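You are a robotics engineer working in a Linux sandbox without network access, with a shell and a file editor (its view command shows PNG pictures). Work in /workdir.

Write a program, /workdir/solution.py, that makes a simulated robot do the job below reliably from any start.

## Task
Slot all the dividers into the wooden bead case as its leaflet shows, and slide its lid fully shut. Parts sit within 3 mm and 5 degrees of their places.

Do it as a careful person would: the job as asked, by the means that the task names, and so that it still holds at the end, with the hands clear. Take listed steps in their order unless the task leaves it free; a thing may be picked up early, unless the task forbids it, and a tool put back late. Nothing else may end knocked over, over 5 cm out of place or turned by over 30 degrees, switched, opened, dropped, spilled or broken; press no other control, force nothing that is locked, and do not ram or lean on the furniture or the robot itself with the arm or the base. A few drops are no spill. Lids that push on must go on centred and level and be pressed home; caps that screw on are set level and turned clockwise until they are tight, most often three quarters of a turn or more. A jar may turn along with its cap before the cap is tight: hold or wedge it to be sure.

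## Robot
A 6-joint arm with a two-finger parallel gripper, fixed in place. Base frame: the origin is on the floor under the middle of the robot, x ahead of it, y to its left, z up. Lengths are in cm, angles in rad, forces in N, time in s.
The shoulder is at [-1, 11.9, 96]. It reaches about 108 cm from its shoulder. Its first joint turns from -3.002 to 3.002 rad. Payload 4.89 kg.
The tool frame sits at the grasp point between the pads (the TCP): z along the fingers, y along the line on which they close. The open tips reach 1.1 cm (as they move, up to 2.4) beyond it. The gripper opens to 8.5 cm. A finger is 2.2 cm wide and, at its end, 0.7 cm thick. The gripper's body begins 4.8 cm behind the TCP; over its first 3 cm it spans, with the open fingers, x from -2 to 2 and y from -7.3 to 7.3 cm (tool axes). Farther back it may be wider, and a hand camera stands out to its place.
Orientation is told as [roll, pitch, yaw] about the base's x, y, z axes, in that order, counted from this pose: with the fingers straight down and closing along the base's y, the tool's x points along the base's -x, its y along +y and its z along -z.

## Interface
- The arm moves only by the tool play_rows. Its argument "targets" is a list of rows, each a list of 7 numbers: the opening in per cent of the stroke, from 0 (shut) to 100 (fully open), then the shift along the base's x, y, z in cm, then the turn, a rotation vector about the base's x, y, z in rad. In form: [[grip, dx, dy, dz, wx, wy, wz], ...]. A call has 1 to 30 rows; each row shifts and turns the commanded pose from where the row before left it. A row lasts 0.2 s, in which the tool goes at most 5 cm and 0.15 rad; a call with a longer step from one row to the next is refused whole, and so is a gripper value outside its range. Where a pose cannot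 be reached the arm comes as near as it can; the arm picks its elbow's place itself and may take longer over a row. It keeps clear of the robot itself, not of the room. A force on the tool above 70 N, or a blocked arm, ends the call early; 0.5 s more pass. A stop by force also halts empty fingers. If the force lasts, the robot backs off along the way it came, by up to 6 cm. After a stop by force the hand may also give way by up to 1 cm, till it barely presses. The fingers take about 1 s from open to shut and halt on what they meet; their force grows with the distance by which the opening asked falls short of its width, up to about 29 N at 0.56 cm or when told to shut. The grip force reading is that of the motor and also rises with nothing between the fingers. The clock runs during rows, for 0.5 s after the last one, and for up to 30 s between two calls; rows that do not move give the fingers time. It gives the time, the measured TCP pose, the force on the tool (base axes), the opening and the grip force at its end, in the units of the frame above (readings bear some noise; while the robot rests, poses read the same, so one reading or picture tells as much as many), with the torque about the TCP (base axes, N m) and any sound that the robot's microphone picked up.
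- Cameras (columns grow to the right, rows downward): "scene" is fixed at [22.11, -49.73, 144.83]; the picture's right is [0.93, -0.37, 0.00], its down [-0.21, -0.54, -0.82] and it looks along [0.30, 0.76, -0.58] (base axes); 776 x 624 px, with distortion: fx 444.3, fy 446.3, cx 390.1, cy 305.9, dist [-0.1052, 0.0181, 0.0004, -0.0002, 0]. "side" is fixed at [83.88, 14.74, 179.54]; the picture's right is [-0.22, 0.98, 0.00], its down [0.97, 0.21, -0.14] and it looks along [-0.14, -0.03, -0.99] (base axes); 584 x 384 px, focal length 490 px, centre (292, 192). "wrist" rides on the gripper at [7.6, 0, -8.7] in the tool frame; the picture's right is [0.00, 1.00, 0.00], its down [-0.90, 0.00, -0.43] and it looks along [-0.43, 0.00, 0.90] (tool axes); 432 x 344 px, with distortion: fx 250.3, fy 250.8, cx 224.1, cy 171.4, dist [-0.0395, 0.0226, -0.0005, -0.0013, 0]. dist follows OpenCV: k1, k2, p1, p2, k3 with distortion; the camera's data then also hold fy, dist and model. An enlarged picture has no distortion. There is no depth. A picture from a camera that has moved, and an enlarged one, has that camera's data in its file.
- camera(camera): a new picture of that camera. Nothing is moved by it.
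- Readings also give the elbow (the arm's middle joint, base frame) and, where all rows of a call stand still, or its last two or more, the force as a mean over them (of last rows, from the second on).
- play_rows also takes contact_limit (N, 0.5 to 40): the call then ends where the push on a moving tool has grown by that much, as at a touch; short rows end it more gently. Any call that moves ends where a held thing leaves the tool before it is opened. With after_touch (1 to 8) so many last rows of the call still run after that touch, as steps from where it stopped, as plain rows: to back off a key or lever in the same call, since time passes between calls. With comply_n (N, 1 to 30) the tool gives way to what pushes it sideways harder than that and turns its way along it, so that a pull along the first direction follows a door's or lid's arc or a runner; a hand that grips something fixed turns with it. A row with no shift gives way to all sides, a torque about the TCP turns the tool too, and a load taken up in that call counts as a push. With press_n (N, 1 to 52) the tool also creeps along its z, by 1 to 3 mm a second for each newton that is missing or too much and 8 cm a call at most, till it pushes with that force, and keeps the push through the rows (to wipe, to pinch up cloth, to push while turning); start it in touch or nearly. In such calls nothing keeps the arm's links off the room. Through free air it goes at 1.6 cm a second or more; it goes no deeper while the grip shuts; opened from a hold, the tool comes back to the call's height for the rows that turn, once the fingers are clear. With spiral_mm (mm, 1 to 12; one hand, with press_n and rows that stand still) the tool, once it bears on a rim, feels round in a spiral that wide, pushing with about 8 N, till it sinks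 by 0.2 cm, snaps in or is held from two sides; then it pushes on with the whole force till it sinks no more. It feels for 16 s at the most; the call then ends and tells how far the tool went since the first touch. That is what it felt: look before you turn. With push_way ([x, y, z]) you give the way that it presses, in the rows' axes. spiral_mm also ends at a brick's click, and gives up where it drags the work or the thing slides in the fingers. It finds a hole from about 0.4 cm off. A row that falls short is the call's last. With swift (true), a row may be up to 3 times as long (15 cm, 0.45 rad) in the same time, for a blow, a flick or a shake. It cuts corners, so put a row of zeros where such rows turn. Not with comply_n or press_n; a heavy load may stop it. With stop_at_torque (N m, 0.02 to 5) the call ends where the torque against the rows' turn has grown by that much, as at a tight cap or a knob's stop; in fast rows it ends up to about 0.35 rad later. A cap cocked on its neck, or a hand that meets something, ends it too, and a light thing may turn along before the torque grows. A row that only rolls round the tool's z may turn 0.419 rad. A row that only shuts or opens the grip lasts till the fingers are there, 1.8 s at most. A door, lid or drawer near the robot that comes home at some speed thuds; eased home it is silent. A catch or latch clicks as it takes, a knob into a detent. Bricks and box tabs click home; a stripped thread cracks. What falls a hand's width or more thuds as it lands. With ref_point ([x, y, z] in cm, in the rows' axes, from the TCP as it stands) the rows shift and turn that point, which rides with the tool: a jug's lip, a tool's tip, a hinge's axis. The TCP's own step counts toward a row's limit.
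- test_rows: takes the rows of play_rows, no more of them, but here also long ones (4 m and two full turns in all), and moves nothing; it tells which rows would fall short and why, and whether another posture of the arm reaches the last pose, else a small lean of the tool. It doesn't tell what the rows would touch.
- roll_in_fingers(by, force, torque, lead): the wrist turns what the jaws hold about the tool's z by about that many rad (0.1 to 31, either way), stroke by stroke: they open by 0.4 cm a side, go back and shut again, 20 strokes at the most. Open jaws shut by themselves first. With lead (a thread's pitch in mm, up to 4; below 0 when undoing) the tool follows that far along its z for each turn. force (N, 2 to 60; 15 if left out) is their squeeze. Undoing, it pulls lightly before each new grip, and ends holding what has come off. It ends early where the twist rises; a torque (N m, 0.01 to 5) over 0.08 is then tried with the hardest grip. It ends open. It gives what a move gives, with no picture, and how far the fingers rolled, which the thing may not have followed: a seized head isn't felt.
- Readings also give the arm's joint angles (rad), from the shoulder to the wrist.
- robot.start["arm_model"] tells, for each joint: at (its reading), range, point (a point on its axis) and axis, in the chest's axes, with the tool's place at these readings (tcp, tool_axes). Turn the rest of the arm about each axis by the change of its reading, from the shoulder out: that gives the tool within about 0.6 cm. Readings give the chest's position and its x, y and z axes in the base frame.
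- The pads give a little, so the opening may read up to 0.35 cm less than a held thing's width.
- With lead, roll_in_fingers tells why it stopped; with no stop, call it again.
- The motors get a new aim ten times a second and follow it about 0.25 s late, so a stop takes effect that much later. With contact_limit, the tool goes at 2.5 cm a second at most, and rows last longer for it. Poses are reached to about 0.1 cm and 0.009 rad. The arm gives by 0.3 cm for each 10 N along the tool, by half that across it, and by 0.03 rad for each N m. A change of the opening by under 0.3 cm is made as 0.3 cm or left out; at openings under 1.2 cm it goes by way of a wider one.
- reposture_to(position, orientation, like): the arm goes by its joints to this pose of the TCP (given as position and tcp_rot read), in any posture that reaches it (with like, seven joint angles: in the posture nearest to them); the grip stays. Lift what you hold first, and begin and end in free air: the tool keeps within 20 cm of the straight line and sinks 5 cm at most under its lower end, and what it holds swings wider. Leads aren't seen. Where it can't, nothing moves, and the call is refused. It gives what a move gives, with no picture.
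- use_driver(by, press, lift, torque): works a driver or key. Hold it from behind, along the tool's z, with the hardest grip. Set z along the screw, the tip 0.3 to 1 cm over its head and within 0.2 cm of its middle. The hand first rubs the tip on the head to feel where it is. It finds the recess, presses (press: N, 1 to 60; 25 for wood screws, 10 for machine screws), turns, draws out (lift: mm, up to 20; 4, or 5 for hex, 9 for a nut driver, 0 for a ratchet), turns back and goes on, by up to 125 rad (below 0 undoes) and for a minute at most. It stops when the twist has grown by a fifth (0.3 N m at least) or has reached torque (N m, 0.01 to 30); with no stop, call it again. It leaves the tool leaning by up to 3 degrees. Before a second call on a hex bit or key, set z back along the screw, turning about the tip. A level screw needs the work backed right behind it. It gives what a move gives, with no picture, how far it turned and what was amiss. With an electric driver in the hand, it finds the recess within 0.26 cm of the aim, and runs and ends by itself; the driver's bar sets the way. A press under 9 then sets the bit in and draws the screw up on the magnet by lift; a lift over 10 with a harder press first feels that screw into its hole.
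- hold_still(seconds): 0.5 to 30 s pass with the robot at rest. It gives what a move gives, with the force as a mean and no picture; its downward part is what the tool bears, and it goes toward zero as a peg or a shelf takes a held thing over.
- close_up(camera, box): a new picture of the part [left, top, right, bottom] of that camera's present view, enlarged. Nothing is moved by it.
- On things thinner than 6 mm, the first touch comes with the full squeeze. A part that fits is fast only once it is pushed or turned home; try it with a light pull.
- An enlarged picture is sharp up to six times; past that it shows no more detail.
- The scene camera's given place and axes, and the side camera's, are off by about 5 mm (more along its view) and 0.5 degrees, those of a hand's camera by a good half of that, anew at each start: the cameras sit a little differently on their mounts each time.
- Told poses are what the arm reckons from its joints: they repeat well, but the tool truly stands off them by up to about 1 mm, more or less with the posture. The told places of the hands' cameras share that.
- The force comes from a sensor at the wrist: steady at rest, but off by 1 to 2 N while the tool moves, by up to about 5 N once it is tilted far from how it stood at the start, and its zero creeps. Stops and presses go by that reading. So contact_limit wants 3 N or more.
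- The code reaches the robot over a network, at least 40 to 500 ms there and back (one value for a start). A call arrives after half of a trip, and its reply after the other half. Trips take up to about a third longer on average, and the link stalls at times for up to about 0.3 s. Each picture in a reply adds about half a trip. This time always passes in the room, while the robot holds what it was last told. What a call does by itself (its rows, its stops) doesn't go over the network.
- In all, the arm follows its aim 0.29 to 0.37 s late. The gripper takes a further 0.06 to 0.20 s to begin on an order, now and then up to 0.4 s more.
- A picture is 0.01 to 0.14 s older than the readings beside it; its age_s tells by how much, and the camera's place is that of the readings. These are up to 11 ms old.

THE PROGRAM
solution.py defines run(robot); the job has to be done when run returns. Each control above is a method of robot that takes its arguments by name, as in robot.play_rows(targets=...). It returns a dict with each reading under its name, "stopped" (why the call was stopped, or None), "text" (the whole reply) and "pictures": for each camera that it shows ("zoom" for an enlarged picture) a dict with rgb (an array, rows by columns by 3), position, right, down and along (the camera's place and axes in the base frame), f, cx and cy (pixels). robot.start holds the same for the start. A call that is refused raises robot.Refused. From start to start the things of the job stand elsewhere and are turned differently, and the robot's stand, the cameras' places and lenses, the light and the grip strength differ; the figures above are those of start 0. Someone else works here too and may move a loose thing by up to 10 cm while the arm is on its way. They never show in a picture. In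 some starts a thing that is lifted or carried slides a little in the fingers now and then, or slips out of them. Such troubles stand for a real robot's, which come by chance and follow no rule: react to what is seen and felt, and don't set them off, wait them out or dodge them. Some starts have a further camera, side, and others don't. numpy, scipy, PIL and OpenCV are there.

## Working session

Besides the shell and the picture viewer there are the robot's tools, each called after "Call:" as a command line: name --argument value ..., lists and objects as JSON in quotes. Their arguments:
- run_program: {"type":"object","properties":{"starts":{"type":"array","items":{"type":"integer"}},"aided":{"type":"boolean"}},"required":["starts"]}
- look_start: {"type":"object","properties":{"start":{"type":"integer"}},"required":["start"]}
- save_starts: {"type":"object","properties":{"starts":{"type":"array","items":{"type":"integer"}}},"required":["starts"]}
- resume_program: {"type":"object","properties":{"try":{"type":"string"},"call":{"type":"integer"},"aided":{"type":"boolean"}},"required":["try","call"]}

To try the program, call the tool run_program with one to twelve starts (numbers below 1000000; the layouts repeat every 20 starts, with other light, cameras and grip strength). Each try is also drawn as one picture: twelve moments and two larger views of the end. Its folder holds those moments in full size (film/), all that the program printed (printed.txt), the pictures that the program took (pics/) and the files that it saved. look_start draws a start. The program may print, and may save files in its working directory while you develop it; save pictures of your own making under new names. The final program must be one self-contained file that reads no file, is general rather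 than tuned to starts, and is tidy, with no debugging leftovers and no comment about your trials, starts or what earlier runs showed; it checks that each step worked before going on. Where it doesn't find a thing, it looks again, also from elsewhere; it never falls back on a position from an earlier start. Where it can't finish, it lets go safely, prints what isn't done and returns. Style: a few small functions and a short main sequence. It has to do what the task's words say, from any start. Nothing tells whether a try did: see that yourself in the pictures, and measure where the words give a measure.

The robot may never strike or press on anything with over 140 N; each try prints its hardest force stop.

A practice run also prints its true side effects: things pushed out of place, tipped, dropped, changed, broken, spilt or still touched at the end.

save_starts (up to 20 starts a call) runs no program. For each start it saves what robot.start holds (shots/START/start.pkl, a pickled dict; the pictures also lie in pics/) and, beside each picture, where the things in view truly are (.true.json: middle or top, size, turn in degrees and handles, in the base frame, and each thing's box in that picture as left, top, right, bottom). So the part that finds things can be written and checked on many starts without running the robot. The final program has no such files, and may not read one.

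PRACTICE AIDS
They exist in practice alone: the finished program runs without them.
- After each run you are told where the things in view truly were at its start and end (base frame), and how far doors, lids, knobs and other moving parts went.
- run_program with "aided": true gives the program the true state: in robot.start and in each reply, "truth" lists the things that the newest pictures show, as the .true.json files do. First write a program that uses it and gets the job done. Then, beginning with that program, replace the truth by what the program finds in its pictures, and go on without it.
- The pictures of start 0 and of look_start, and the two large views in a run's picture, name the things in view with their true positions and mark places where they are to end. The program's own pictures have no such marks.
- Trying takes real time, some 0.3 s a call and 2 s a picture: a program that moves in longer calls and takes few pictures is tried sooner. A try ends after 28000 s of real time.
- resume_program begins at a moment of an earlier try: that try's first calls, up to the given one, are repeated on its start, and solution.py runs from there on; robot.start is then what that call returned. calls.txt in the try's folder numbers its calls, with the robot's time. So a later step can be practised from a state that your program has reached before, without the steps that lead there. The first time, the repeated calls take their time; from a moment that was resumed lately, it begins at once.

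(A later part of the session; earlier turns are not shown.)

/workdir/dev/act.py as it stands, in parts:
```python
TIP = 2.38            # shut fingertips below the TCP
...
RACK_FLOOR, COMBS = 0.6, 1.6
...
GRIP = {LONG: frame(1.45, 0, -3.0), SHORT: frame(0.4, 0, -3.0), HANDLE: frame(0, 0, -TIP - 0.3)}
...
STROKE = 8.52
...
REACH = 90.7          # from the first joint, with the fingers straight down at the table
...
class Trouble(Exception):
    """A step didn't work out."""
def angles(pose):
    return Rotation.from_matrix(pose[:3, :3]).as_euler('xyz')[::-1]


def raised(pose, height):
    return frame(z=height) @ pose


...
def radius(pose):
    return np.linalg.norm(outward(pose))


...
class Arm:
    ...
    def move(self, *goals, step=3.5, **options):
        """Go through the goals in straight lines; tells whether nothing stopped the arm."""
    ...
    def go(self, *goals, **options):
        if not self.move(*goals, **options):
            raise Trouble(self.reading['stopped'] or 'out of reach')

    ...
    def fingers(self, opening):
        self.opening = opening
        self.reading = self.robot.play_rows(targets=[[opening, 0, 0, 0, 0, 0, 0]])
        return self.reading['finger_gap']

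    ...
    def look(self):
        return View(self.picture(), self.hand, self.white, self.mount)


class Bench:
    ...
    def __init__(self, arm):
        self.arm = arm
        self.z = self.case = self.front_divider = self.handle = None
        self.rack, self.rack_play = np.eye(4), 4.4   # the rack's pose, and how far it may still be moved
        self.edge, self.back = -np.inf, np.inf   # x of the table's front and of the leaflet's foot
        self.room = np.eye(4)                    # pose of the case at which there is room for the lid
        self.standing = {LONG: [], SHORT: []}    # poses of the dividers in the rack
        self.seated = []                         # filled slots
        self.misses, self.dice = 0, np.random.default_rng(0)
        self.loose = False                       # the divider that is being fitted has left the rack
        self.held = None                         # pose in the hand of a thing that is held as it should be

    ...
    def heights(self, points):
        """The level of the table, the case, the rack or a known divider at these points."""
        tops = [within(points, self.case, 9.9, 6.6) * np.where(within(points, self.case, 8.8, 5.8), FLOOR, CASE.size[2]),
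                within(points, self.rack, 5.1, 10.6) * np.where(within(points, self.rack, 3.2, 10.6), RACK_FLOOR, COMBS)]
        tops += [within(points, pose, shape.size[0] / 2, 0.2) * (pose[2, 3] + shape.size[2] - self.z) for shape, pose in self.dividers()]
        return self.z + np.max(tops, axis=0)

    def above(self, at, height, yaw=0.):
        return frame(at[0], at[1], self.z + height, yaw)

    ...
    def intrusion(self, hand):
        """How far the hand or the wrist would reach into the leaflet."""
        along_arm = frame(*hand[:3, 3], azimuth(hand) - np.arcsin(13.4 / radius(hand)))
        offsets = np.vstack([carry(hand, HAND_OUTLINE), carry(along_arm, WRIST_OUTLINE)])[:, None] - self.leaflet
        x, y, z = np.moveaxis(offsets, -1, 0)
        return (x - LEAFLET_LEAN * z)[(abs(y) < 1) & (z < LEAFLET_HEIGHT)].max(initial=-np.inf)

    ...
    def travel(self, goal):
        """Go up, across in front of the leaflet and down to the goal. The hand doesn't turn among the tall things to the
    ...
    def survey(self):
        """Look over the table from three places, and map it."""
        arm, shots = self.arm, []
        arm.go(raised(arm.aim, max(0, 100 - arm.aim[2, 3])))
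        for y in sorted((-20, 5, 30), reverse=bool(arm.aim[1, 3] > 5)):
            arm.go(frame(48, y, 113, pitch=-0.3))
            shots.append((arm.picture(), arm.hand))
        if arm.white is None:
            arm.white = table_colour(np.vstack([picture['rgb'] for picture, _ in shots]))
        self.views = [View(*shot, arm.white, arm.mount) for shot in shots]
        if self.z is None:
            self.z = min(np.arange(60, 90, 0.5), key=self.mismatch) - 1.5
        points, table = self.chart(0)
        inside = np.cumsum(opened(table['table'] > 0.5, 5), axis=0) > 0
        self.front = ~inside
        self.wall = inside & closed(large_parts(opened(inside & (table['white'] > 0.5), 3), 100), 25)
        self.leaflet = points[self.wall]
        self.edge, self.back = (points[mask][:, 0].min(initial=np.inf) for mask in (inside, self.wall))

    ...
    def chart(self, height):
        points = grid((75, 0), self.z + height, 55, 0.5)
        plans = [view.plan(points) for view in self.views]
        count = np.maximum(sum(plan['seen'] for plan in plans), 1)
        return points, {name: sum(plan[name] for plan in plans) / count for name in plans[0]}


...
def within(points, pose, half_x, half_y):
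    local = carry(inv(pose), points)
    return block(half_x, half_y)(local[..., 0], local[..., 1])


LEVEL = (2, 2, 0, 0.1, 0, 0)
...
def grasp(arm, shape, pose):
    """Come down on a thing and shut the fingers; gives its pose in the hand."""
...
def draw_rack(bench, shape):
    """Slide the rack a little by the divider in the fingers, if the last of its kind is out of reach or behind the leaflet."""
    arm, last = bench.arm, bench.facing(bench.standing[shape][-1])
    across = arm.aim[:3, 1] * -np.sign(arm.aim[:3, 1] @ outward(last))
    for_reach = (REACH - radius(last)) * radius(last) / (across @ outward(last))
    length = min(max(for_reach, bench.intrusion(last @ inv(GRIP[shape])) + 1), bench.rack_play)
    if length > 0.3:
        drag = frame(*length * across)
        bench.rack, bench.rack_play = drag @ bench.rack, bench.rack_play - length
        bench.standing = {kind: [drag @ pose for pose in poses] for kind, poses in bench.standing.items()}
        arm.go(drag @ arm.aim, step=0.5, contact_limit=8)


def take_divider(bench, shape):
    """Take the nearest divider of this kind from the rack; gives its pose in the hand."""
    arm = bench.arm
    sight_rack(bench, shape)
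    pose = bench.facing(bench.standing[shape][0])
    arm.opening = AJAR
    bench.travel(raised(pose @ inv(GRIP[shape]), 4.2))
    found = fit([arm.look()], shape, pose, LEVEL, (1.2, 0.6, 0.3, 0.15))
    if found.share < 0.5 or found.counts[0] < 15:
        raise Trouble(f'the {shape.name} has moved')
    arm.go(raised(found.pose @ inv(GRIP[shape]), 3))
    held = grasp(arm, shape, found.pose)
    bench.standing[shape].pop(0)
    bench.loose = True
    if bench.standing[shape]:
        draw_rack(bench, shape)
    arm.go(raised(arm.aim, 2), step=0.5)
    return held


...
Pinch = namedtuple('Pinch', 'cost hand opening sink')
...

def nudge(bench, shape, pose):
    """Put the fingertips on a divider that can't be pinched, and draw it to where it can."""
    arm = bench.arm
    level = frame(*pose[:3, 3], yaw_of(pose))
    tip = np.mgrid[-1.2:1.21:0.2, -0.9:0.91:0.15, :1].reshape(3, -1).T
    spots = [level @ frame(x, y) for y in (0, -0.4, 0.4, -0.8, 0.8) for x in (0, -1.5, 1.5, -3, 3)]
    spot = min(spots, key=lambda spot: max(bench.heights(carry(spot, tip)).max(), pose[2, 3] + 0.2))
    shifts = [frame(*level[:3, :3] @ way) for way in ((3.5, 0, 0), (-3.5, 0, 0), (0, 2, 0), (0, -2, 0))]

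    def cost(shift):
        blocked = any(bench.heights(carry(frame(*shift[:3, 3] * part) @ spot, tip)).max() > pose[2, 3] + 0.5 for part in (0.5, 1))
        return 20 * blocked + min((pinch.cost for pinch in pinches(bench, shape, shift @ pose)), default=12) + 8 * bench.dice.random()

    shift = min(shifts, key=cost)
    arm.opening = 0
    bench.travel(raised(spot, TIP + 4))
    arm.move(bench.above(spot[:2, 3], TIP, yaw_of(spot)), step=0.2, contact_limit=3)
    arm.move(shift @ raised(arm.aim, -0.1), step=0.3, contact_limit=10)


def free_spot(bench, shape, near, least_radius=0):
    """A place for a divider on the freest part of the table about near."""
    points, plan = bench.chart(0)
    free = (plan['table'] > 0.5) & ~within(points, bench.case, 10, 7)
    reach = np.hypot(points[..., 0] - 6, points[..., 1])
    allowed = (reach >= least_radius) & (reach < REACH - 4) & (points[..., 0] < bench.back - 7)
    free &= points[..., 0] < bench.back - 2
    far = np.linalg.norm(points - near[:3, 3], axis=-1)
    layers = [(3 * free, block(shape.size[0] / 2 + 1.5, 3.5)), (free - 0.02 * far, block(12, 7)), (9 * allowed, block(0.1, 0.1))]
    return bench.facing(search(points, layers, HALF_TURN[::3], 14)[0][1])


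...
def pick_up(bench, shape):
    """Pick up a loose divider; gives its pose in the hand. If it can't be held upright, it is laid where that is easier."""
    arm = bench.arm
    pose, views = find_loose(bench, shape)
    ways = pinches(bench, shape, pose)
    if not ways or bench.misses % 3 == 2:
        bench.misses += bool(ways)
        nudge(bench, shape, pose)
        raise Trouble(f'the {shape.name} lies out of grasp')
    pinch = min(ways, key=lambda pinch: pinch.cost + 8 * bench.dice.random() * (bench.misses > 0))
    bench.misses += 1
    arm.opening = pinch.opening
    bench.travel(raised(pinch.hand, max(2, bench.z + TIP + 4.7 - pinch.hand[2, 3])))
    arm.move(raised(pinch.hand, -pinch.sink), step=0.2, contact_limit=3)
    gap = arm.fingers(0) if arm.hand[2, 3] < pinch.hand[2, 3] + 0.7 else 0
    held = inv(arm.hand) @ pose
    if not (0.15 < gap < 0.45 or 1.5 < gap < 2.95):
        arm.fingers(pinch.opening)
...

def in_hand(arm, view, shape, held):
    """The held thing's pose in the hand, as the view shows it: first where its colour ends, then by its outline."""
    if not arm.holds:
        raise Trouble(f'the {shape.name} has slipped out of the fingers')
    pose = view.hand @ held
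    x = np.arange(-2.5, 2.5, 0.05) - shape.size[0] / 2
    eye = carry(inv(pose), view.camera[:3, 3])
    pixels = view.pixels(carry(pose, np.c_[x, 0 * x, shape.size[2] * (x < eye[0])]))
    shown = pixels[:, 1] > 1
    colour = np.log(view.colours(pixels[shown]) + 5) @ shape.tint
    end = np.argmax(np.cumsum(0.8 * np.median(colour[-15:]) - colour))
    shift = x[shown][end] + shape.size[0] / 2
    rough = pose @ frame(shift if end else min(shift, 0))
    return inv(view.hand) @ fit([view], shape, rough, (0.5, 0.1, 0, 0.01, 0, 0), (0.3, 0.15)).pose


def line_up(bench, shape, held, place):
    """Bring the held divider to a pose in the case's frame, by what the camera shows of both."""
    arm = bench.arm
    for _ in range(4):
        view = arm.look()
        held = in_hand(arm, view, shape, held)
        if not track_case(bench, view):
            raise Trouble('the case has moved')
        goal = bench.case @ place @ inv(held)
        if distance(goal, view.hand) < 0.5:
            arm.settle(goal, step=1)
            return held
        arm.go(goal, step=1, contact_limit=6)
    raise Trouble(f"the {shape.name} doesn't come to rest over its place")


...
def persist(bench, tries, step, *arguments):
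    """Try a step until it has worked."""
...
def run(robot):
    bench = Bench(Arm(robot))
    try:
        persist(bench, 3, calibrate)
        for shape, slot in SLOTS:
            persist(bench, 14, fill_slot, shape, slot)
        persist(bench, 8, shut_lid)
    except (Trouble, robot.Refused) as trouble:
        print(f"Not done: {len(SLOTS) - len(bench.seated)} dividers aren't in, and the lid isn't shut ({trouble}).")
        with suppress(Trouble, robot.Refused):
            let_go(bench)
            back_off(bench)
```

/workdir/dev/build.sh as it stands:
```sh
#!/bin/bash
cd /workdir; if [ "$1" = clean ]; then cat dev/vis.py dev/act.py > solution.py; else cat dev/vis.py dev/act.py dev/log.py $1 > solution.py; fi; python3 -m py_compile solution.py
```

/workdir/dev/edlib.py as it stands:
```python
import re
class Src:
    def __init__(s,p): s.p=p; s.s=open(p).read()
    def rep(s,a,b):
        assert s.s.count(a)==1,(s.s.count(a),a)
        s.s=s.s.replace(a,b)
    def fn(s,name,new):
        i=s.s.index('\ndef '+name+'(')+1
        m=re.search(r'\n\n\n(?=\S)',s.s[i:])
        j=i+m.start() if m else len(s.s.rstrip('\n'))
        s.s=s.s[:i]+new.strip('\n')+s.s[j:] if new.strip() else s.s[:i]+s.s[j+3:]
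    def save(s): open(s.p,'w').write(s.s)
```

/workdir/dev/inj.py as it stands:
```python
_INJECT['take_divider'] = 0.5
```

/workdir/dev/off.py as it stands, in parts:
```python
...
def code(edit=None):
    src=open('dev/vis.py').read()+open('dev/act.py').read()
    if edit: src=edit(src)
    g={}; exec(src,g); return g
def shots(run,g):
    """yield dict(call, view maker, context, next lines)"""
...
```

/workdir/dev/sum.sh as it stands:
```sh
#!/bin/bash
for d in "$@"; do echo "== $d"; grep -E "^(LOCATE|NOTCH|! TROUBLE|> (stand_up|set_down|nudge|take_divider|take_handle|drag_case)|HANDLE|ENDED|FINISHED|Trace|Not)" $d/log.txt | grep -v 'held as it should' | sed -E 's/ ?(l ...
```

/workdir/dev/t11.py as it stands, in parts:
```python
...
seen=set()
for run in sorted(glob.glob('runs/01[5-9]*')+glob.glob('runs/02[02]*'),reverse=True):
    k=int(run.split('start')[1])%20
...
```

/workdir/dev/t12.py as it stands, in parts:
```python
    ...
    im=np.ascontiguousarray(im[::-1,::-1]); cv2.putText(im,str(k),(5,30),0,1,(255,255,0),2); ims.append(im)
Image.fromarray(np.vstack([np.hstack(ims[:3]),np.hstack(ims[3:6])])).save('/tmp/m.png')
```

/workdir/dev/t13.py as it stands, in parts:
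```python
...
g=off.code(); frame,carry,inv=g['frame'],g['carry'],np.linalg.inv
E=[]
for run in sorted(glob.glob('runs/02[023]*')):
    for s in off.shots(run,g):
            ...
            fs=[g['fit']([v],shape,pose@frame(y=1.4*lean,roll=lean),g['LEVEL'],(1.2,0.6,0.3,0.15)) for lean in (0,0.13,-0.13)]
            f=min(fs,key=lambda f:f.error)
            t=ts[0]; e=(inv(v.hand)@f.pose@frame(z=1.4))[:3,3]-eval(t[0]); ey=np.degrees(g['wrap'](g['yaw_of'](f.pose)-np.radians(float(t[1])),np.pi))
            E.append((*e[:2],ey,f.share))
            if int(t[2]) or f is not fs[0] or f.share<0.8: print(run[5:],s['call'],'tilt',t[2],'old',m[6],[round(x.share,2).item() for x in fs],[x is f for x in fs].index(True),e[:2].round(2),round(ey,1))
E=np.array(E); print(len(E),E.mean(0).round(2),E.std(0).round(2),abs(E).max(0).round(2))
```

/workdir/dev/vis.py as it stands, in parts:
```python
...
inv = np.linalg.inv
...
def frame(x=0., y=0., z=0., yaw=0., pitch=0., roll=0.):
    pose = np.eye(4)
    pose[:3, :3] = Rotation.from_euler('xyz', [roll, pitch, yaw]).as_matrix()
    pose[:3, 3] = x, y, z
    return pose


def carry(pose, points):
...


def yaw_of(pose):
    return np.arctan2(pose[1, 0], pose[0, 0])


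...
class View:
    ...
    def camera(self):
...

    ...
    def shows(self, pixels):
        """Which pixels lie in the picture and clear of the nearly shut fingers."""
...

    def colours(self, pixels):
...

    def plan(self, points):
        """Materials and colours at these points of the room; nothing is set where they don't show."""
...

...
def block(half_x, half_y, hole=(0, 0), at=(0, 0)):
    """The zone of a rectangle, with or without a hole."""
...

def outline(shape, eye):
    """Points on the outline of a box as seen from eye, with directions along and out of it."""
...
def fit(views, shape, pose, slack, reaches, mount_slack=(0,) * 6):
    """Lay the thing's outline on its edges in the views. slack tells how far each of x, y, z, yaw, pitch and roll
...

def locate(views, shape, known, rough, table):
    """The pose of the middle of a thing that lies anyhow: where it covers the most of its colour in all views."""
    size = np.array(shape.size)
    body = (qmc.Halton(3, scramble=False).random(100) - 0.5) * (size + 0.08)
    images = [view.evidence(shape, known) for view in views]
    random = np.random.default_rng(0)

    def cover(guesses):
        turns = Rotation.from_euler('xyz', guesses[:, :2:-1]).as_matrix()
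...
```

```bash
cd /workdir; sed -i 's/pose@frame(y=1.4\*lean,roll=lean),g\[.LEVEL.\],(1.2,0.6,0.3,0.15)) for lean in (0,0.13,-0.13)\]/pose@frame(x,1.4*lean,roll=lean),g["LEVEL"],(1.2,0.6,0.3,0.15)) for x in (0,1.2,-1.2) for lean in (0,0.13,-0.13)]/; s/if int(t\[2\]) or f is not fs\[0\] or f.share<0.8/if abs(e[0]-0.17)>0.25 or abs(e[1])>0.15 or f.share<0.85/' dev/t13.py; time python3 dev/t13.py
```

```text
020_start108 104 tilt 0 old 0.67 [0.67, 0.58, 0.29, 0.9, 0.58, 0.29, 0.58, 0.24, 0.17] 3 [0.58 0.08] -0.8
020_start108 166 tilt 0 old 1.00 [1.0, 0.46, 0.6, 1.0, 0.33, 0.6, 0.63, 0.19, 0.24] 0 [0.48 0.14] 0.8
020_start111 135 tilt 0 old 0.89 [0.89, 0.38, 0.31, 0.89, 0.69, 0.43, 0.69, 0.54, 0.29] 0 [0.61 0.16] 0.3
020_start111 168 tilt 0 old 1.00 [1.0, 0.27, 0.53, 1.0, 0.54, 0.51, 0.64, 0.17, 0.22] 3 [0.66 0.07] 0.7
020_start111 204 tilt 0 old 1.00 [1.0, 0.58, 0.27, 1.0, 0.56, 0.29, 0.68, 0.3, 0.17] 3 [0.67 0.08] 0.3
020_start111 238 tilt 0 old 1.00 [1.0, 0.35, 0.59, 1.0, 0.41, 0.59, 0.62, 0.2, 0.22] 3 [0.72 0.2 ] 1.2
020_start114 103 tilt 0 old 0.58 [0.58, 0.61, 0.21, 1.0, 0.61, 0.43, 0.5, 0.2, 0.18] 3 [ 0.69 -0.03] -0.1
020_start114 145 tilt 0 old 0.58 [0.58, 0.59, 0.21, 1.0, 0.61, 0.29, 0.5, 0.21, 0.18] 3 [ 0.62 -0.03] -0.2
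020_start114 150 tilt 0 old 1.00 [1.0, 0.59, 0.29, 1.0, 0.59, 0.31, 0.51, 0.22, 0.2] 0 [ 0.59 -0.03] -0.4
020_start114 181 tilt 0 old 0.93 [0.93, 0.57, 0.62, 0.93, 0.26, 0.62, 0.63, 0.18, 0.31] 0 [ 0.61 -0.03] 0.4
020_start114 213 tilt 0 old 1.00 [1.0, 0.47, 0.27, 1.0, 0.58, 0.31, 0.55, 0.21, 0.21] 3 [ 0.58 -0.1 ] -0.2
020_start114 248 tilt 0 old 0.91 [0.91, 0.39, 0.68, 0.91, 0.55, 0.72, 0.61, 0.18, 0.57] 3 [ 0.64 -0.01] 0.3
020_start115 137 tilt 0 old 0.95 [0.95, 0.53, 0.6, 0.96, 0.43, 0.6, 0.63, 0.18, 0.27] 3 [ 0.61 -0.05] 0.1
020_start116 100 tilt 0 old 1.00 [1.0, 0.56, 0.27, 1.0, 0.56, 0.53, 0.51, 0.21, 0.17] 0 [ 0.44 -0.14] -1.2
020_start117 245 tilt 0 old 1.00 [1.0, 0.38, 0.34, 1.0, 0.54, 0.42, 0.67, 0.23, 0.21] 0 [0.53 0.06] -0.7
022_start135 142 tilt 0 old 0.67 [0.67, 0.28, 0.56, 0.94, 0.51, 0.62, 0.59, 0.19, 0.29] 3 [0.58 0.1 ] 0.1
022_start135 173 tilt 0 old 1.00 [1.0, 0.54, 0.32, 1.0, 0.44, 0.65, 0.67, 0.23, 0.19] 0 [0.48 0.1 ] -1.3
023_start142 33 tilt 0 old 1.00 [0.92, 0.36, 0.28, 0.89, 0.3, 0.24, 0.67, 0.23, 0.17] 3 [ 0.8  -0.01] 0.2
023_start142 340 tilt 0 old 0.93 [0.93, 0.47, 0.59, 0.93, 0.25, 0.59, 0.66, 0.19, 0.29] 3 [ 0.45 -0.  ] 0.8
023_start147 328 tilt 0 old 0.68 [0.68, 0.31, 0.56, 0.8, 0.3, 0.65, 0.6, 0.17, 0.4] 3 [ 0.78 -0.1 ] -0.4
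023_start153 435 tilt 0 old 0.66 [0.66, 0.18, 0.54, 0.94, 0.32, 0.62, 0.59, 0.16, 0.27] 3 [ 0.56 -0.04] -0.6
023_start153 466 tilt 6 old 0.91 [0.93, 0.54, 0.71, 0.93, 0.54, 0.62, 0.56, 0.25, 0.33] 3 [ 0.16 -0.22] -0.3
023_start155 296 tilt 0 old 0.68 [0.68, 0.3, 0.54, 0.89, 0.42, 0.62, 0.58, 0.17, 0.37] 3 [0.58 0.01] 0.1
023_start157 247 tilt 8 old 0.95 [0.95, 0.57, 0.64, 0.97, 0.57, 0.61, 0.63, 0.24, 0.31] 3 [ 0.15 -0.18] -0.5
113 [0.22 0.02 0.02 0.98] [0.22 0.07 0.44 0.03] [0.8  0.22 1.28 1.  ]
real	0m30.219s
user	0m29.887s
sys	0m0.359s
```

```bash
cd /workdir; cat > /tmp/e6.py <<'EOF'
import sys; sys.path.insert(0,'dev')
from edlib import Src
s=Src('dev/vis.py')
s.rep('''def locate(''','''def fit_lengthwise(view, shape, pose):
    """Slide a thing along itself to where its colour ends in the view, and there lay it on its outline."""
    x = np.arange(-2.5, 2.5, 0.05) - shape.size[0] / 2
    eye = carry(inv(pose), view.camera[:3, 3])
    pixels = view.pixels(carry(pose, np.c_[x, 0 * x, shape.size[2] * (x < eye[0])]))
    shown = pixels[:, 1] > min(1, pixels[-20, 1])
    colour = np.log(view.colours(pixels[shown]) + 5) @ shape.tint
    end = np.argmax(np.cumsum(0.8 * np.median(colour[-15:]) - colour))
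    shift = x[shown][end] + shape.size[0] / 2
    return fit([view], shape, pose @ frame(shift if end else min(shift, 0)), (0.5, 0.1, 0, 0.01, 0, 0), (0.3, 0.15))


def locate(''')
s.save()
s=Src('dev/act.py')
s.fn('in_hand','''
def in_hand(arm, view, shape, held):
    """The held thing's pose in the hand, as the view shows it."""
    if not arm.holds:
        raise Trouble(f'the {shape.name} has slipped out of the fingers')
    return inv(view.hand) @ fit_lengthwise(view, shape, view.hand @ held).pose
''')
s.rep('''    found = fit([arm.look()], shape, pose, LEVEL, (1.2, 0.6, 0.3, 0.15))
    if found.share < 0.5 or found.counts[0] < 15:
        raise Trouble(f'the {shape.name} has moved')
    arm.go(raised(found.pose @ inv(GRIP[shape]), 3))
    held = grasp(arm, shape, found.pose)
''','''    view = arm.look()
    fits = [fit([view], shape, pose @ frame(y=1.4 * lean, roll=lean), LEVEL, (1.2, 0.6, 0.3, 0.15)) for lean in (0, -0.13, 0.13)]
    found = fit_lengthwise(view, shape, min(fits, key=lambda found: found.error).pose)
    if found.share < 0.4 or found.counts[0] < 15:
        raise Trouble(f'the {shape.name} has moved')
    pose = frame(*carry(found.pose, (0, 0, 1.4))[:2], pose[2, 3], yaw_of(found.pose))
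    arm.go(raised(pose @ inv(GRIP[shape]), 3))
    held = grasp(arm, shape, pose)
''')
s.save()
s=Src('dev/t13.py')
s.rep("for x in (0,1.2,-1.2)","for x in (0,)")
s.rep("f=min(fs,key=lambda f:f.error)","f0=min(fs,key=lambda f:f.error); f=g['fit_lengthwise'](v,shape,f0.pose)")
s.rep("[x is f for x in fs].index(True)","round(f.share,2),f.counts")
s.save()
EOF
python3 /tmp/e6.py; python3 dev/t13.py
```

```text
020_start108 166 tilt 0 old 1.00 [1.0, 0.46, 0.6] 1.0 [40.  6. 11.] [0.48 0.14] 0.8
020_start111 135 tilt 0 old 0.89 [0.89, 0.38, 0.31] 1.0 [44.  6. 11.] [0.13 0.17] 0.3
020_start111 168 tilt 0 old 1.00 [1.0, 0.27, 0.53] 1.0 [36.  6. 11.] [0.66 0.07] 0.7
020_start111 204 tilt 0 old 1.00 [1.0, 0.58, 0.27] 1.0 [40.  6. 11.] [0.57 0.07] 0.1
020_start111 238 tilt 0 old 1.00 [1.0, 0.35, 0.59] 1.0 [34.  6. 11.] [0.71 0.2 ] 1.2
020_start114 213 tilt 0 old 1.00 [1.0, 0.47, 0.27] 1.0 [32.  6. 22.] [ 0.57 -0.1 ] -0.2
020_start116 100 tilt 0 old 1.00 [1.0, 0.56, 0.27] 1.0 [38.  6. 11.] [ 0.44 -0.14] -1.2
022_start129 156 tilt 0 old 1.00 [1.0, 0.29, 0.61] 0.83 [42.  6.  1.] [0.43 0.03] 0.5
022_start135 258 tilt 0 old 1.00 [1.0, 0.34, 0.32] 1.0 [32.  6. 22.] [0.52 0.1 ] -0.2
023_start142 179 tilt 0 old 1.00 [1.0, 0.61, 0.31] 0.98 [44.  6. 10.] [0.46 0.02] 0.1
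023_start142 340 tilt 0 old 0.93 [0.93, 0.47, 0.59] 0.93 [42.  6.  7.] [ 0.44 -0.  ] 0.8
023_start153 466 tilt 6 old 0.91 [0.93, 0.54, 0.71] 0.95 [40.  5.  9.] [ 0.18 -0.22] -0.3
023_start157 247 tilt 8 old 0.95 [0.95, 0.57, 0.64] 0.98 [44.  6. 10.] [ 0.17 -0.18] -0.5
113 [0.14 0.02 0.01 0.99] [0.15 0.07 0.43 0.02] [0.71 0.22 1.19 1.  ]
```

```bash
cd /workdir; cat > /tmp/e7.py <<'EOF'
import sys; sys.path.insert(0,'dev')
from edlib import Src
s=Src('dev/act.py')
s.rep("np.eye(4), 4.4 ","np.eye(4), 4.0 ")
s.rep("bench.intrusion(last @ inv(GRIP[shape])) + 1)","bench.intrusion(last @ inv(GRIP[shape])) + 0.6)")
s.rep("within(points, self.rack, 5.1, 10.6) * np.where(within(points, self.rack, 3.2, 10.6), RACK_FLOOR, COMBS)","within(points, self.rack, 5.6, 10.8) * np.where(within(points, self.rack, 3.2, 11), RACK_FLOOR, COMBS)")
s.fn('pinches','''
def pinches(bench, shape, pose, aim=0):
    """Ways to pinch a loose divider from above that are clear of the things about it. The nearer to the aim on its length,
    the deeper and the freer, the better."""
    yaw, pitch, roll = angles(pose)
    half, end = shape.size[2] / 2, shape.size[0] / 2 - 0.45
    across, up = (half * abs(f(roll)) + 0.15 * abs(g(roll)) for f, g in ((np.sin, np.cos), (np.cos, np.sin)))
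    opening = 2 * across + 1
    footprint = np.mgrid[-1.2:1.21:0.2, -1:1.01:0.05, -TIP:-TIP:1j].reshape(3, -1).T * (1, opening / 2 + 0.8, 1)
    found = []
    for x, spare in product(np.arange(-end, end + 0.1, 0.5), (0.6, 1.4) if abs(roll) < 0.6 else (0,)):
        hand = frame(*pose[:3, 3], yaw, pitch * (abs(pitch) > 0.06)) @ frame(x, 0, TIP - up + spare)
        tips = carry(hand, footprint)
        room = np.min(np.maximum(tips[:, 2], bench.z) - bench.heights(tips))
        if room > -0.45 and radius(hand) < REACH + 1 and (intrusion := bench.intrusion(hand)) < 2.5:
            cost = abs(x - aim) + spare + 3 * (spare > 0 and room < 0.4) + max(0, intrusion)
            found.append(Pinch(cost, hand, opening / STROKE * 100, 0.3 if spare else 1.3 if room < 0.9 else 0.6))
    return found
''')
s.fn('nudge','''
def nudge(bench, shape, pose):
    """Put the fingertips on a divider that can't be pinched, and draw it to where it can."""
    arm = bench.arm
    level = frame(*pose[:3, 3], yaw_of(pose))
    square = np.mgrid[-1:1.01:0.1, -1:1.01:0.15, :1].reshape(3, -1).T
    tip, face = square * (1.2, 0.9, 0), square * (shape.size[0], shape.size[2], 0) / 2
    spots = [level @ frame(x, y) for y in (0, -0.4, 0.4, -0.8, 0.8) for x in (0, -1.5, 1.5, -3, 3)]
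    spot = min(spots, key=lambda spot: max(bench.heights(carry(spot, tip)).max(), pose[2, 3] + 0.2))

    def cost(shift):
        blocked = any(bench.heights(carry(frame(*shift[:3, 3] * part) @ spot, tip)).max() > pose[2, 3] + 0.5 for part in (0.5, 1))
        before, after = (np.maximum(bench.heights(carry(at, face)), pose[2, 3] - 0.4).mean() for at in (level, shift @ level))
        best = min((pinch.cost for pinch in pinches(bench, shape, shift @ pose)), default=12)
        return 20 * blocked + 30 * (after - before) + best + 8 * bench.dice.random()

    shift = min((frame(*level[:3, :3] @ way) for way in ((3.5, 0, 0), (-3.5, 0, 0), (0, 2.5, 0), (0, -2.5, 0))), key=cost)
    arm.opening = 0
    bench.travel(raised(spot, TIP + 4))
    arm.move(bench.above(spot[:2, 3], TIP, yaw_of(spot)), step=0.2, contact_limit=3)
    arm.move(arm.aim, shift @ arm.aim, step=0.25, press_n=4, contact_limit=12)
''')
s.rep('''    ways = pinches(bench, shape, pose)
''','''    ways = pinches(bench, shape, pose, shape.size[0] * (bench.dice.random() - 0.5) * (bench.misses > 0))
''')
s.rep("pinch = min(ways, key=lambda pinch: pinch.cost + 8 * bench.dice.random() * (bench.misses > 0))","pinch = min(ways, key=lambda pinch: pinch.cost)")
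s.rep('''    layers = [(3 * free, block(shape.size[0] / 2 + 1.5, 3.5)), (free - 0.02 * far, block(12, 7)), (9 * allowed, block(0.1, 0.1))]
''','''    layers = [(3 * (free - plan['haze'].clip(0)), block(shape.size[0] / 2 + 1.5, 3.5)), (free - 0.02 * far, block(12, 7)),
              (9 * allowed, block(0.1, 0.1))]
''')
s.rep("persist(bench, 14, fill_slot","persist(bench, 24, fill_slot")
s.save()
EOF
python3 /tmp/e7.py; dev/build.sh dev/inj.py; cat > dev/t14.py <<'EOF'
import sys,re,glob,json,pickle; sys.path.insert(0,'dev')
import numpy as np, off, cv2
from PIL import Image
g=off.code(); frame,carry,inv=g['frame'],g['carry'],np.linalg.inv
seen={}
for run in sorted(glob.glob('runs/01[5-9]*')+glob.glob('runs/02[023]*'),reverse=True):
    k=int(run.split('start')[1])%20
    if k in seen: continue
    try: S=list(off.shots(run,g))
    except ValueError: continue
    class A:
        white=1; mount=None; aim=np.eye(4)
    b=g['Bench'](A); b.z=74.0; b.views=[s['view']() for s in S[:3]]
    points,table=b.chart(0)
    inside = np.cumsum(g['opened'](table['table'] > 0.5, 5), axis=0) > 0
    b.wall = inside & (g['closed'](g['large_parts'](g['opened'](inside & (table['white'] > 0.5), 3),100), 25)); b.leaflet=points[b.wall]; b.back=b.leaflet[:,0].min()
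    m=[re.match(r'    fit case (\[[^]]*\]) (\[[^]]*\])',l) for l in open(run+'/log.txt')]; m=[x for x in m if x][3]
    b.case=frame(*eval(m[1]),*np.radians(eval(m[2])))
    v=b.views[1]; rgb=np.clip(v.colours(v.pixels(points))*1.2,0,255)*v.shows(v.pixels(points))[...,None]
    im=cv2.resize(rgb.astype(np.uint8),None,fx=2,fy=2,interpolation=cv2.INTER_NEAREST)
    for shape,col,r in ((g['LONG'],(0,255,255),0),(g['SHORT'],(255,0,0),66)):
        p=g['free_spot'](b,shape,b.case,r); c=carry(p,np.array([(-1,-1,0),(1,-1,0),(1,1,0),(-1,1,0)])*(shape.size[0]/2,1.4,0))
        cv2.polylines(im,[np.int32((c[:,1::-1]-points[0,0,1::-1])*4)],True,col,1)
    im=np.ascontiguousarray(im[::-1,::-1][110:360,40:380]); cv2.putText(im,str(k),(5,30),0,1,(255,255,0),2); seen[k]=im
ims=[seen[k] for k in sorted(seen)]; ims+=[ims[0]*0]*(20-len(ims))
Image.fromarray(np.vstack([np.hstack(ims[i:i+4]) for i in range(0,20,4)])).save('/tmp/m.png')
EOF
python3 dev/t14.py
```

```text
(no output)
```

View /tmp/m.png

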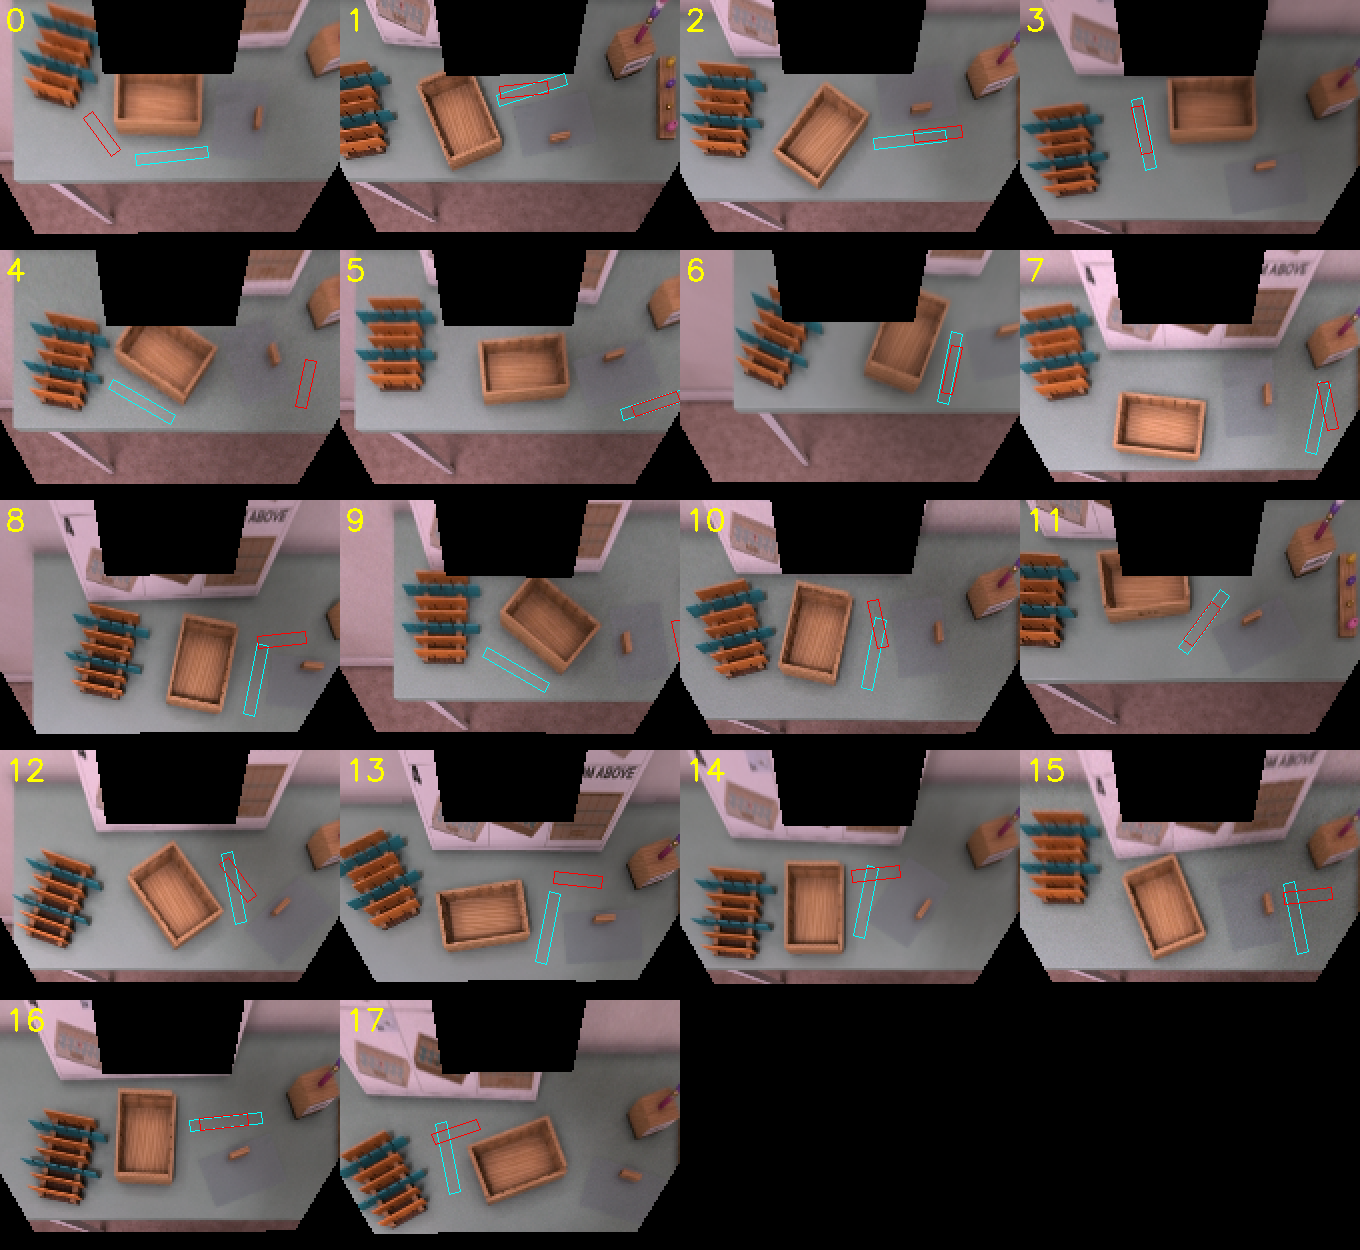

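```bash
cd /workdir; cat > /tmp/e8.py <<'EOF'
import sys; sys.path.insert(0,'dev')
from edlib import Src
s=Src('dev/act.py')
s.fn('set_down','''
def set_down(bench, place):
    """Lower what the fingers hold onto the table there, and let go. A divider is leaned over, away from the tall things,
    so that it comes to lie flat."""
    arm = bench.arm
    lean = 0.6 * (arm.reading['finger_gap'] < 0.6)
    bench.travel(bench.above(place[:2, 3], 9, yaw_of(place)) @ frame(roll=np.copysign(lean, place[:3, 1] @ (2, -1, 0))))
    arm.move(raised(arm.aim, -8), step=0.3, contact_limit=3)
    arm.go(raised(arm.aim, lean))
    arm.fingers((arm.reading['finger_gap'] + 1.2) / STROKE * 100)
    arm.go(arm.aim @ frame(z=4), step=1)
''')
s.save()
EOF
python3 /tmp/e8.py; dev/build.sh dev/inj.py
```

```text
(no output)
```

Call:
run_program --starts '[175,141,144,146,148,158]' --aided true

```text
start 175: the program ran to its end; ended at 993 s after 502 calls; force stops 0; side effects: none; picture: runs/024_start175/film.png
truly, at the start (base frame, cm): wooden bead case middle [61.7, 9.2, 76.1], turned -158.0 degrees; long divider middle [71.4, 34.2, 76.0], turned -91.0 degrees; long divider middle [80.4, 34.1, 76.0], turned -91.0 degrees; short divider middle [65.4, 34.3, 76.0], turned -91.0 degrees; short divider middle [68.4, 34.3, 76.0], turned -91.0 degrees; short divider middle [74.4, 34.2, 76.0], turned -91.0 degrees; short divider middle [77.4, 34.1, 76.0], turned -91.0 degrees; short divider middle [83.4, 34.1, 76.0], turned -91.0 degrees; sliding lid middle [62.8, -12.1, 74.9], turned 12.0 degrees
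truly, at the end (base frame, cm): wooden bead case middle [61.8, 8.9, 76.1], turned -157.0 degrees; long divider middle [62.5, 7.2, 75.8], turned 23.0 degrees; long divider middle [61.1, 10.7, 75.8], turned 23.0 degrees; short divider middle [67.1, 11.1, 75.8], turned -67.0 degrees; short divider middle [56.5, 6.6, 75.8], turned -67.0 degrees; short divider middle [64.5, 10.0, 75.8], turned -67.0 degrees; short divider middle [59.1, 7.8, 75.8], turned -67.0 degrees; short divider middle [61.8, 8.9, 75.8], turned -67.0 degrees; sliding lid middle [61.7, 9.1, 78.2], turned -157.0 degrees; case leaflet middle [83.0, 1.0, 88.9], turned -83.0 degrees; divider rack middle [71.2, 34.2, 74.8], turned -93.0 degrees
FINISHED
16 troubles

start 141: the program ran to its end; ended at 1013 s after 512 calls; force stops 0; side effects: none; picture: runs/024_start141/film.png
truly, at the start (base frame, cm): wooden bead case middle [71.6, 14.8, 76.1], turned -157.0 degrees; long divider middle [70.9, 39.8, 76.0], turned -80.0 degrees; long divider middle [79.7, 41.4, 76.0], turned -80.0 degrees; short divider middle [65.0, 38.7, 76.0], turned -80.0 degrees; short divider middle [67.9, 39.2, 76.0], turned -80.0 degrees; short divider middle [73.8, 40.3, 76.0], turned -80.0 degrees; short divider middle [76.8, 40.8, 76.0], turned -80.0 degrees; short divider middle [82.7, 41.9, 76.0], turned -80.0 degrees; sliding lid middle [71.7, -8.5, 74.9], turned -78.0 degrees; divider rack middle [73.8, 40.3, 74.8], turned -80.0 degrees
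truly, at the end (base frame, cm): wooden bead case middle [78.0, 18.4, 76.1], turned -158.0 degrees; long divider middle [78.7, 16.6, 75.8], turned 22.0 degrees; long divider middle [77.3, 20.1, 75.8], turned 22.0 degrees; short divider middle [83.4, 20.6, 75.8], turned -68.0 degrees; short divider middle [72.6, 16.1, 75.8], turned -68.0 degrees; short divider middle [80.7, 19.5, 75.8], turned -68.0 degrees; short divider middle [75.3, 17.3, 75.8], turned -68.0 degrees; short divider middle [78.0, 18.4, 75.8], turned -68.0 degrees; sliding lid middle [77.9, 18.6, 78.2], turned -158.0 degrees; case leaflet middle [95.3, 12.7, 88.9], turned -94.0 degrees; divider rack middle [73.5, 40.2, 74.8], turned -81.0 degrees
FINISHED
20 troubles

start 144: the program ran to its end; ended at 1204 s after 519 calls; force stops 0; side effects: none; picture: runs/024_start144/film.png
truly, at the start (base frame, cm): wooden bead case middle [74.6, 4.0, 76.1], turned -123.0 degrees; long divider middle [70.4, 28.3, 76.0], turned -101.0 degrees; long divider middle [79.2, 26.6, 76.0], turned -101.0 degrees; short divider middle [64.5, 29.5, 76.0], turned -101.0 degrees; short divider middle [67.4, 28.9, 76.0], turned -101.0 degrees; short divider middle [73.3, 27.8, 76.0], turned -101.0 degrees; short divider middle [76.3, 27.2, 76.0], turned -101.0 degrees; short divider middle [82.2, 26.1, 76.0], turned -101.0 degrees; sliding lid middle [74.5, -18.6, 74.9], turned 17.0 degrees; pink melon bead middle [70.1, -46.0, 75.8], turned -90.0 degrees
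truly, at the end (base frame, cm): wooden bead case middle [75.0, 3.8, 76.1], turned -124.0 degrees; long divider middle [76.5, 2.7, 75.8], turned -124.0 degrees; long divider middle [73.4, 4.8, 75.8], turned 56.0 degrees; short divider middle [78.2, 8.6, 75.8], turned -35.0 degrees; short divider middle [71.7, -1.0, 75.8], turned -35.0 degrees; short divider middle [76.6, 6.1, 75.8], turned -35.0 degrees; short divider middle [73.4, 1.3, 75.8], turned -35.0 degrees; short divider middle [75.0, 3.8, 75.8], turned -35.0 degrees; sliding lid middle [74.8, 3.9, 78.2], turned -124.0 degrees; case leaflet middle [96.3, -5.7, 88.9], turned -89.0 degrees; divider rack middle [73.4, 27.8, 74.8], turned -103.0 degrees
FINISHED
16 troubles

start 146: the program ran to its end; ended at 1538 s after 693 calls; force stops 0; side effects: none; picture: runs/024_start146/film.png
truly, at the start (base frame, cm): wooden bead case middle [78.1, -10.2, 76.1], turned 160.0 degrees; long divider middle [76.2, 21.5, 76.0], turned -114.0 degrees; long divider middle [84.4, 17.8, 76.0], turned -114.0 degrees; short divider middle [70.8, 24.0, 76.0], turned -114.0 degrees; short divider middle [73.5, 22.8, 76.0], turned -114.0 degrees; short divider middle [79.0, 20.3, 76.0], turned -114.0 degrees; short divider middle [81.7, 19.0, 76.0], turned -114.0 degrees; short divider middle [87.2, 16.6, 76.0], turned -114.0 degrees; sliding lid middle [77.6, -36.5, 74.9], turned 102.0 degrees
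truly, at the end (base frame, cm): wooden bead case middle [73.8, -14.6, 76.1], turned 161.0 degrees; long divider middle [73.2, -16.4, 75.8], turned 162.0 degrees; long divider middle [74.4, -12.8, 75.8], turned 162.0 degrees; short divider middle [79.3, -16.4, 75.8], turned -108.0 degrees; short divider middle [68.3, -12.8, 75.8], turned -109.0 degrees; short divider middle [76.6, -15.5, 75.8], turned -108.0 degrees; short divider middle [71.1, -13.7, 75.8], turned -108.0 degrees; short divider middle [73.8, -14.6, 75.8], turned -108.0 degrees; sliding lid middle [73.9, -14.3, 78.2], turned 161.0 degrees; case leaflet middle [102.0, -8.5, 88.9], turned -92.0 degrees; divider rack middle [79.3, 20.1, 74.8], turned -114.0 degrees; sample stand middle [92.1, -45.5, 82.3], turned -70.0 degrees
FINISHED
26 troubles

start 148: the program ran to its end; ended at 846 s after 401 calls; force stops 0; side effects: none; picture: runs/024_start148/film.png
truly, at the start (base frame, cm): wooden bead case middle [60.2, -4.8, 76.1], turned -11.0 degrees; long divider middle [60.8, 18.5, 76.0], turned -102.0 degrees; long divider middle [69.6, 16.6, 76.0], turned -102.0 degrees; short divider middle [55.0, 19.8, 76.0], turned -102.0 degrees; short divider middle [57.9, 19.2, 76.0], turned -102.0 degrees; short divider middle [63.8, 17.9, 76.0], turned -102.0 degrees; short divider middle [66.7, 17.2, 76.0], turned -102.0 degrees; short divider middle [72.5, 16.0, 76.0], turned -102.0 degrees; sliding lid middle [56.8, -31.5, 74.9], turned 83.0 degrees; divider rack middle [63.8, 17.9, 74.8], turned -102.0 degrees; case leaflet middle [83.1, 2.3, 88.9], turned -88.0 degrees
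truly, at the end (base frame, cm): wooden bead case middle [60.3, -4.3, 76.1], turned -11.0 degrees; long divider middle [60.7, -2.4, 75.8], turned 169.0 degrees; long divider middle [59.9, -6.1, 75.8], turned 169.0 degrees; short divider middle [54.6, -3.1, 75.8], turned -101.0 degrees; short divider middle [66.0, -5.4, 75.8], turned -101.0 degrees; short divider middle [57.5, -3.7, 75.8], turned -101.0 degrees; short divider middle [63.1, -4.8, 75.8], turned -101.0 degrees; short divider middle [60.3, -4.2, 75.8], turned -101.0 degrees; sliding lid middle [60.2, -4.5, 78.2], turned -11.0 degrees; case leaflet middle [83.1, 2.3, 88.9], turned -88.0 degrees; divider rack middle [63.4, 17.9, 74.8], turned -102.0 degrees; sample stand middle [72.1, -40.5, 82.3], turned -70.0 degrees
FINISHED
10 troubles

start 158: the program ran to its end; ended at 1123 s after 487 calls; force stops 0; side effects: none; picture: runs/024_start158/film.png
truly, at the start (base frame, cm): wooden bead case middle [69.7, -2.4, 76.1], turned 133.0 degrees; long divider middle [69.6, 25.2, 76.0], turned -83.0 degrees; long divider middle [78.5, 26.3, 76.0], turned -83.0 degrees; short divider middle [63.6, 24.4, 76.0], turned -83.0 degrees; short divider middle [66.6, 24.8, 76.0], turned -83.0 degrees; short divider middle [72.6, 25.6, 76.0], turned -83.0 degrees; short divider middle [75.5, 25.9, 76.0], turned -83.0 degrees; short divider middle [81.5, 26.7, 76.0], turned -83.0 degrees; sliding lid middle [68.0, -31.6, 74.9], turned -81.0 degrees; case leaflet middle [92.2, 0.5, 88.9], turned -90.0 degrees
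truly, at the end (base frame, cm): wooden bead case middle [65.6, -2.9, 76.1], turned 146.0 degrees; long divider middle [64.5, -4.5, 75.8], turned -34.0 degrees; long divider middle [66.6, -1.3, 75.8], turned -34.0 degrees; short divider middle [70.4, -6.1, 75.8], turned -124.0 degrees; short divider middle [60.7, 0.4, 75.8], turned 55.0 degrees; short divider middle [67.9, -4.5, 75.8], turned 56.0 degrees; short divider middle [63.2, -1.2, 75.8], turned 55.0 degrees; short divider middle [65.5, -2.9, 75.8], turned 56.0 degrees; sliding lid middle [65.7, -2.6, 78.2], turned 146.0 degrees; case leaflet middle [92.2, 0.5, 88.9], turned -90.0 degrees; divider rack middle [72.0, 25.4, 74.8], turned -86.0 degrees
FINISHED
17 troubles
```

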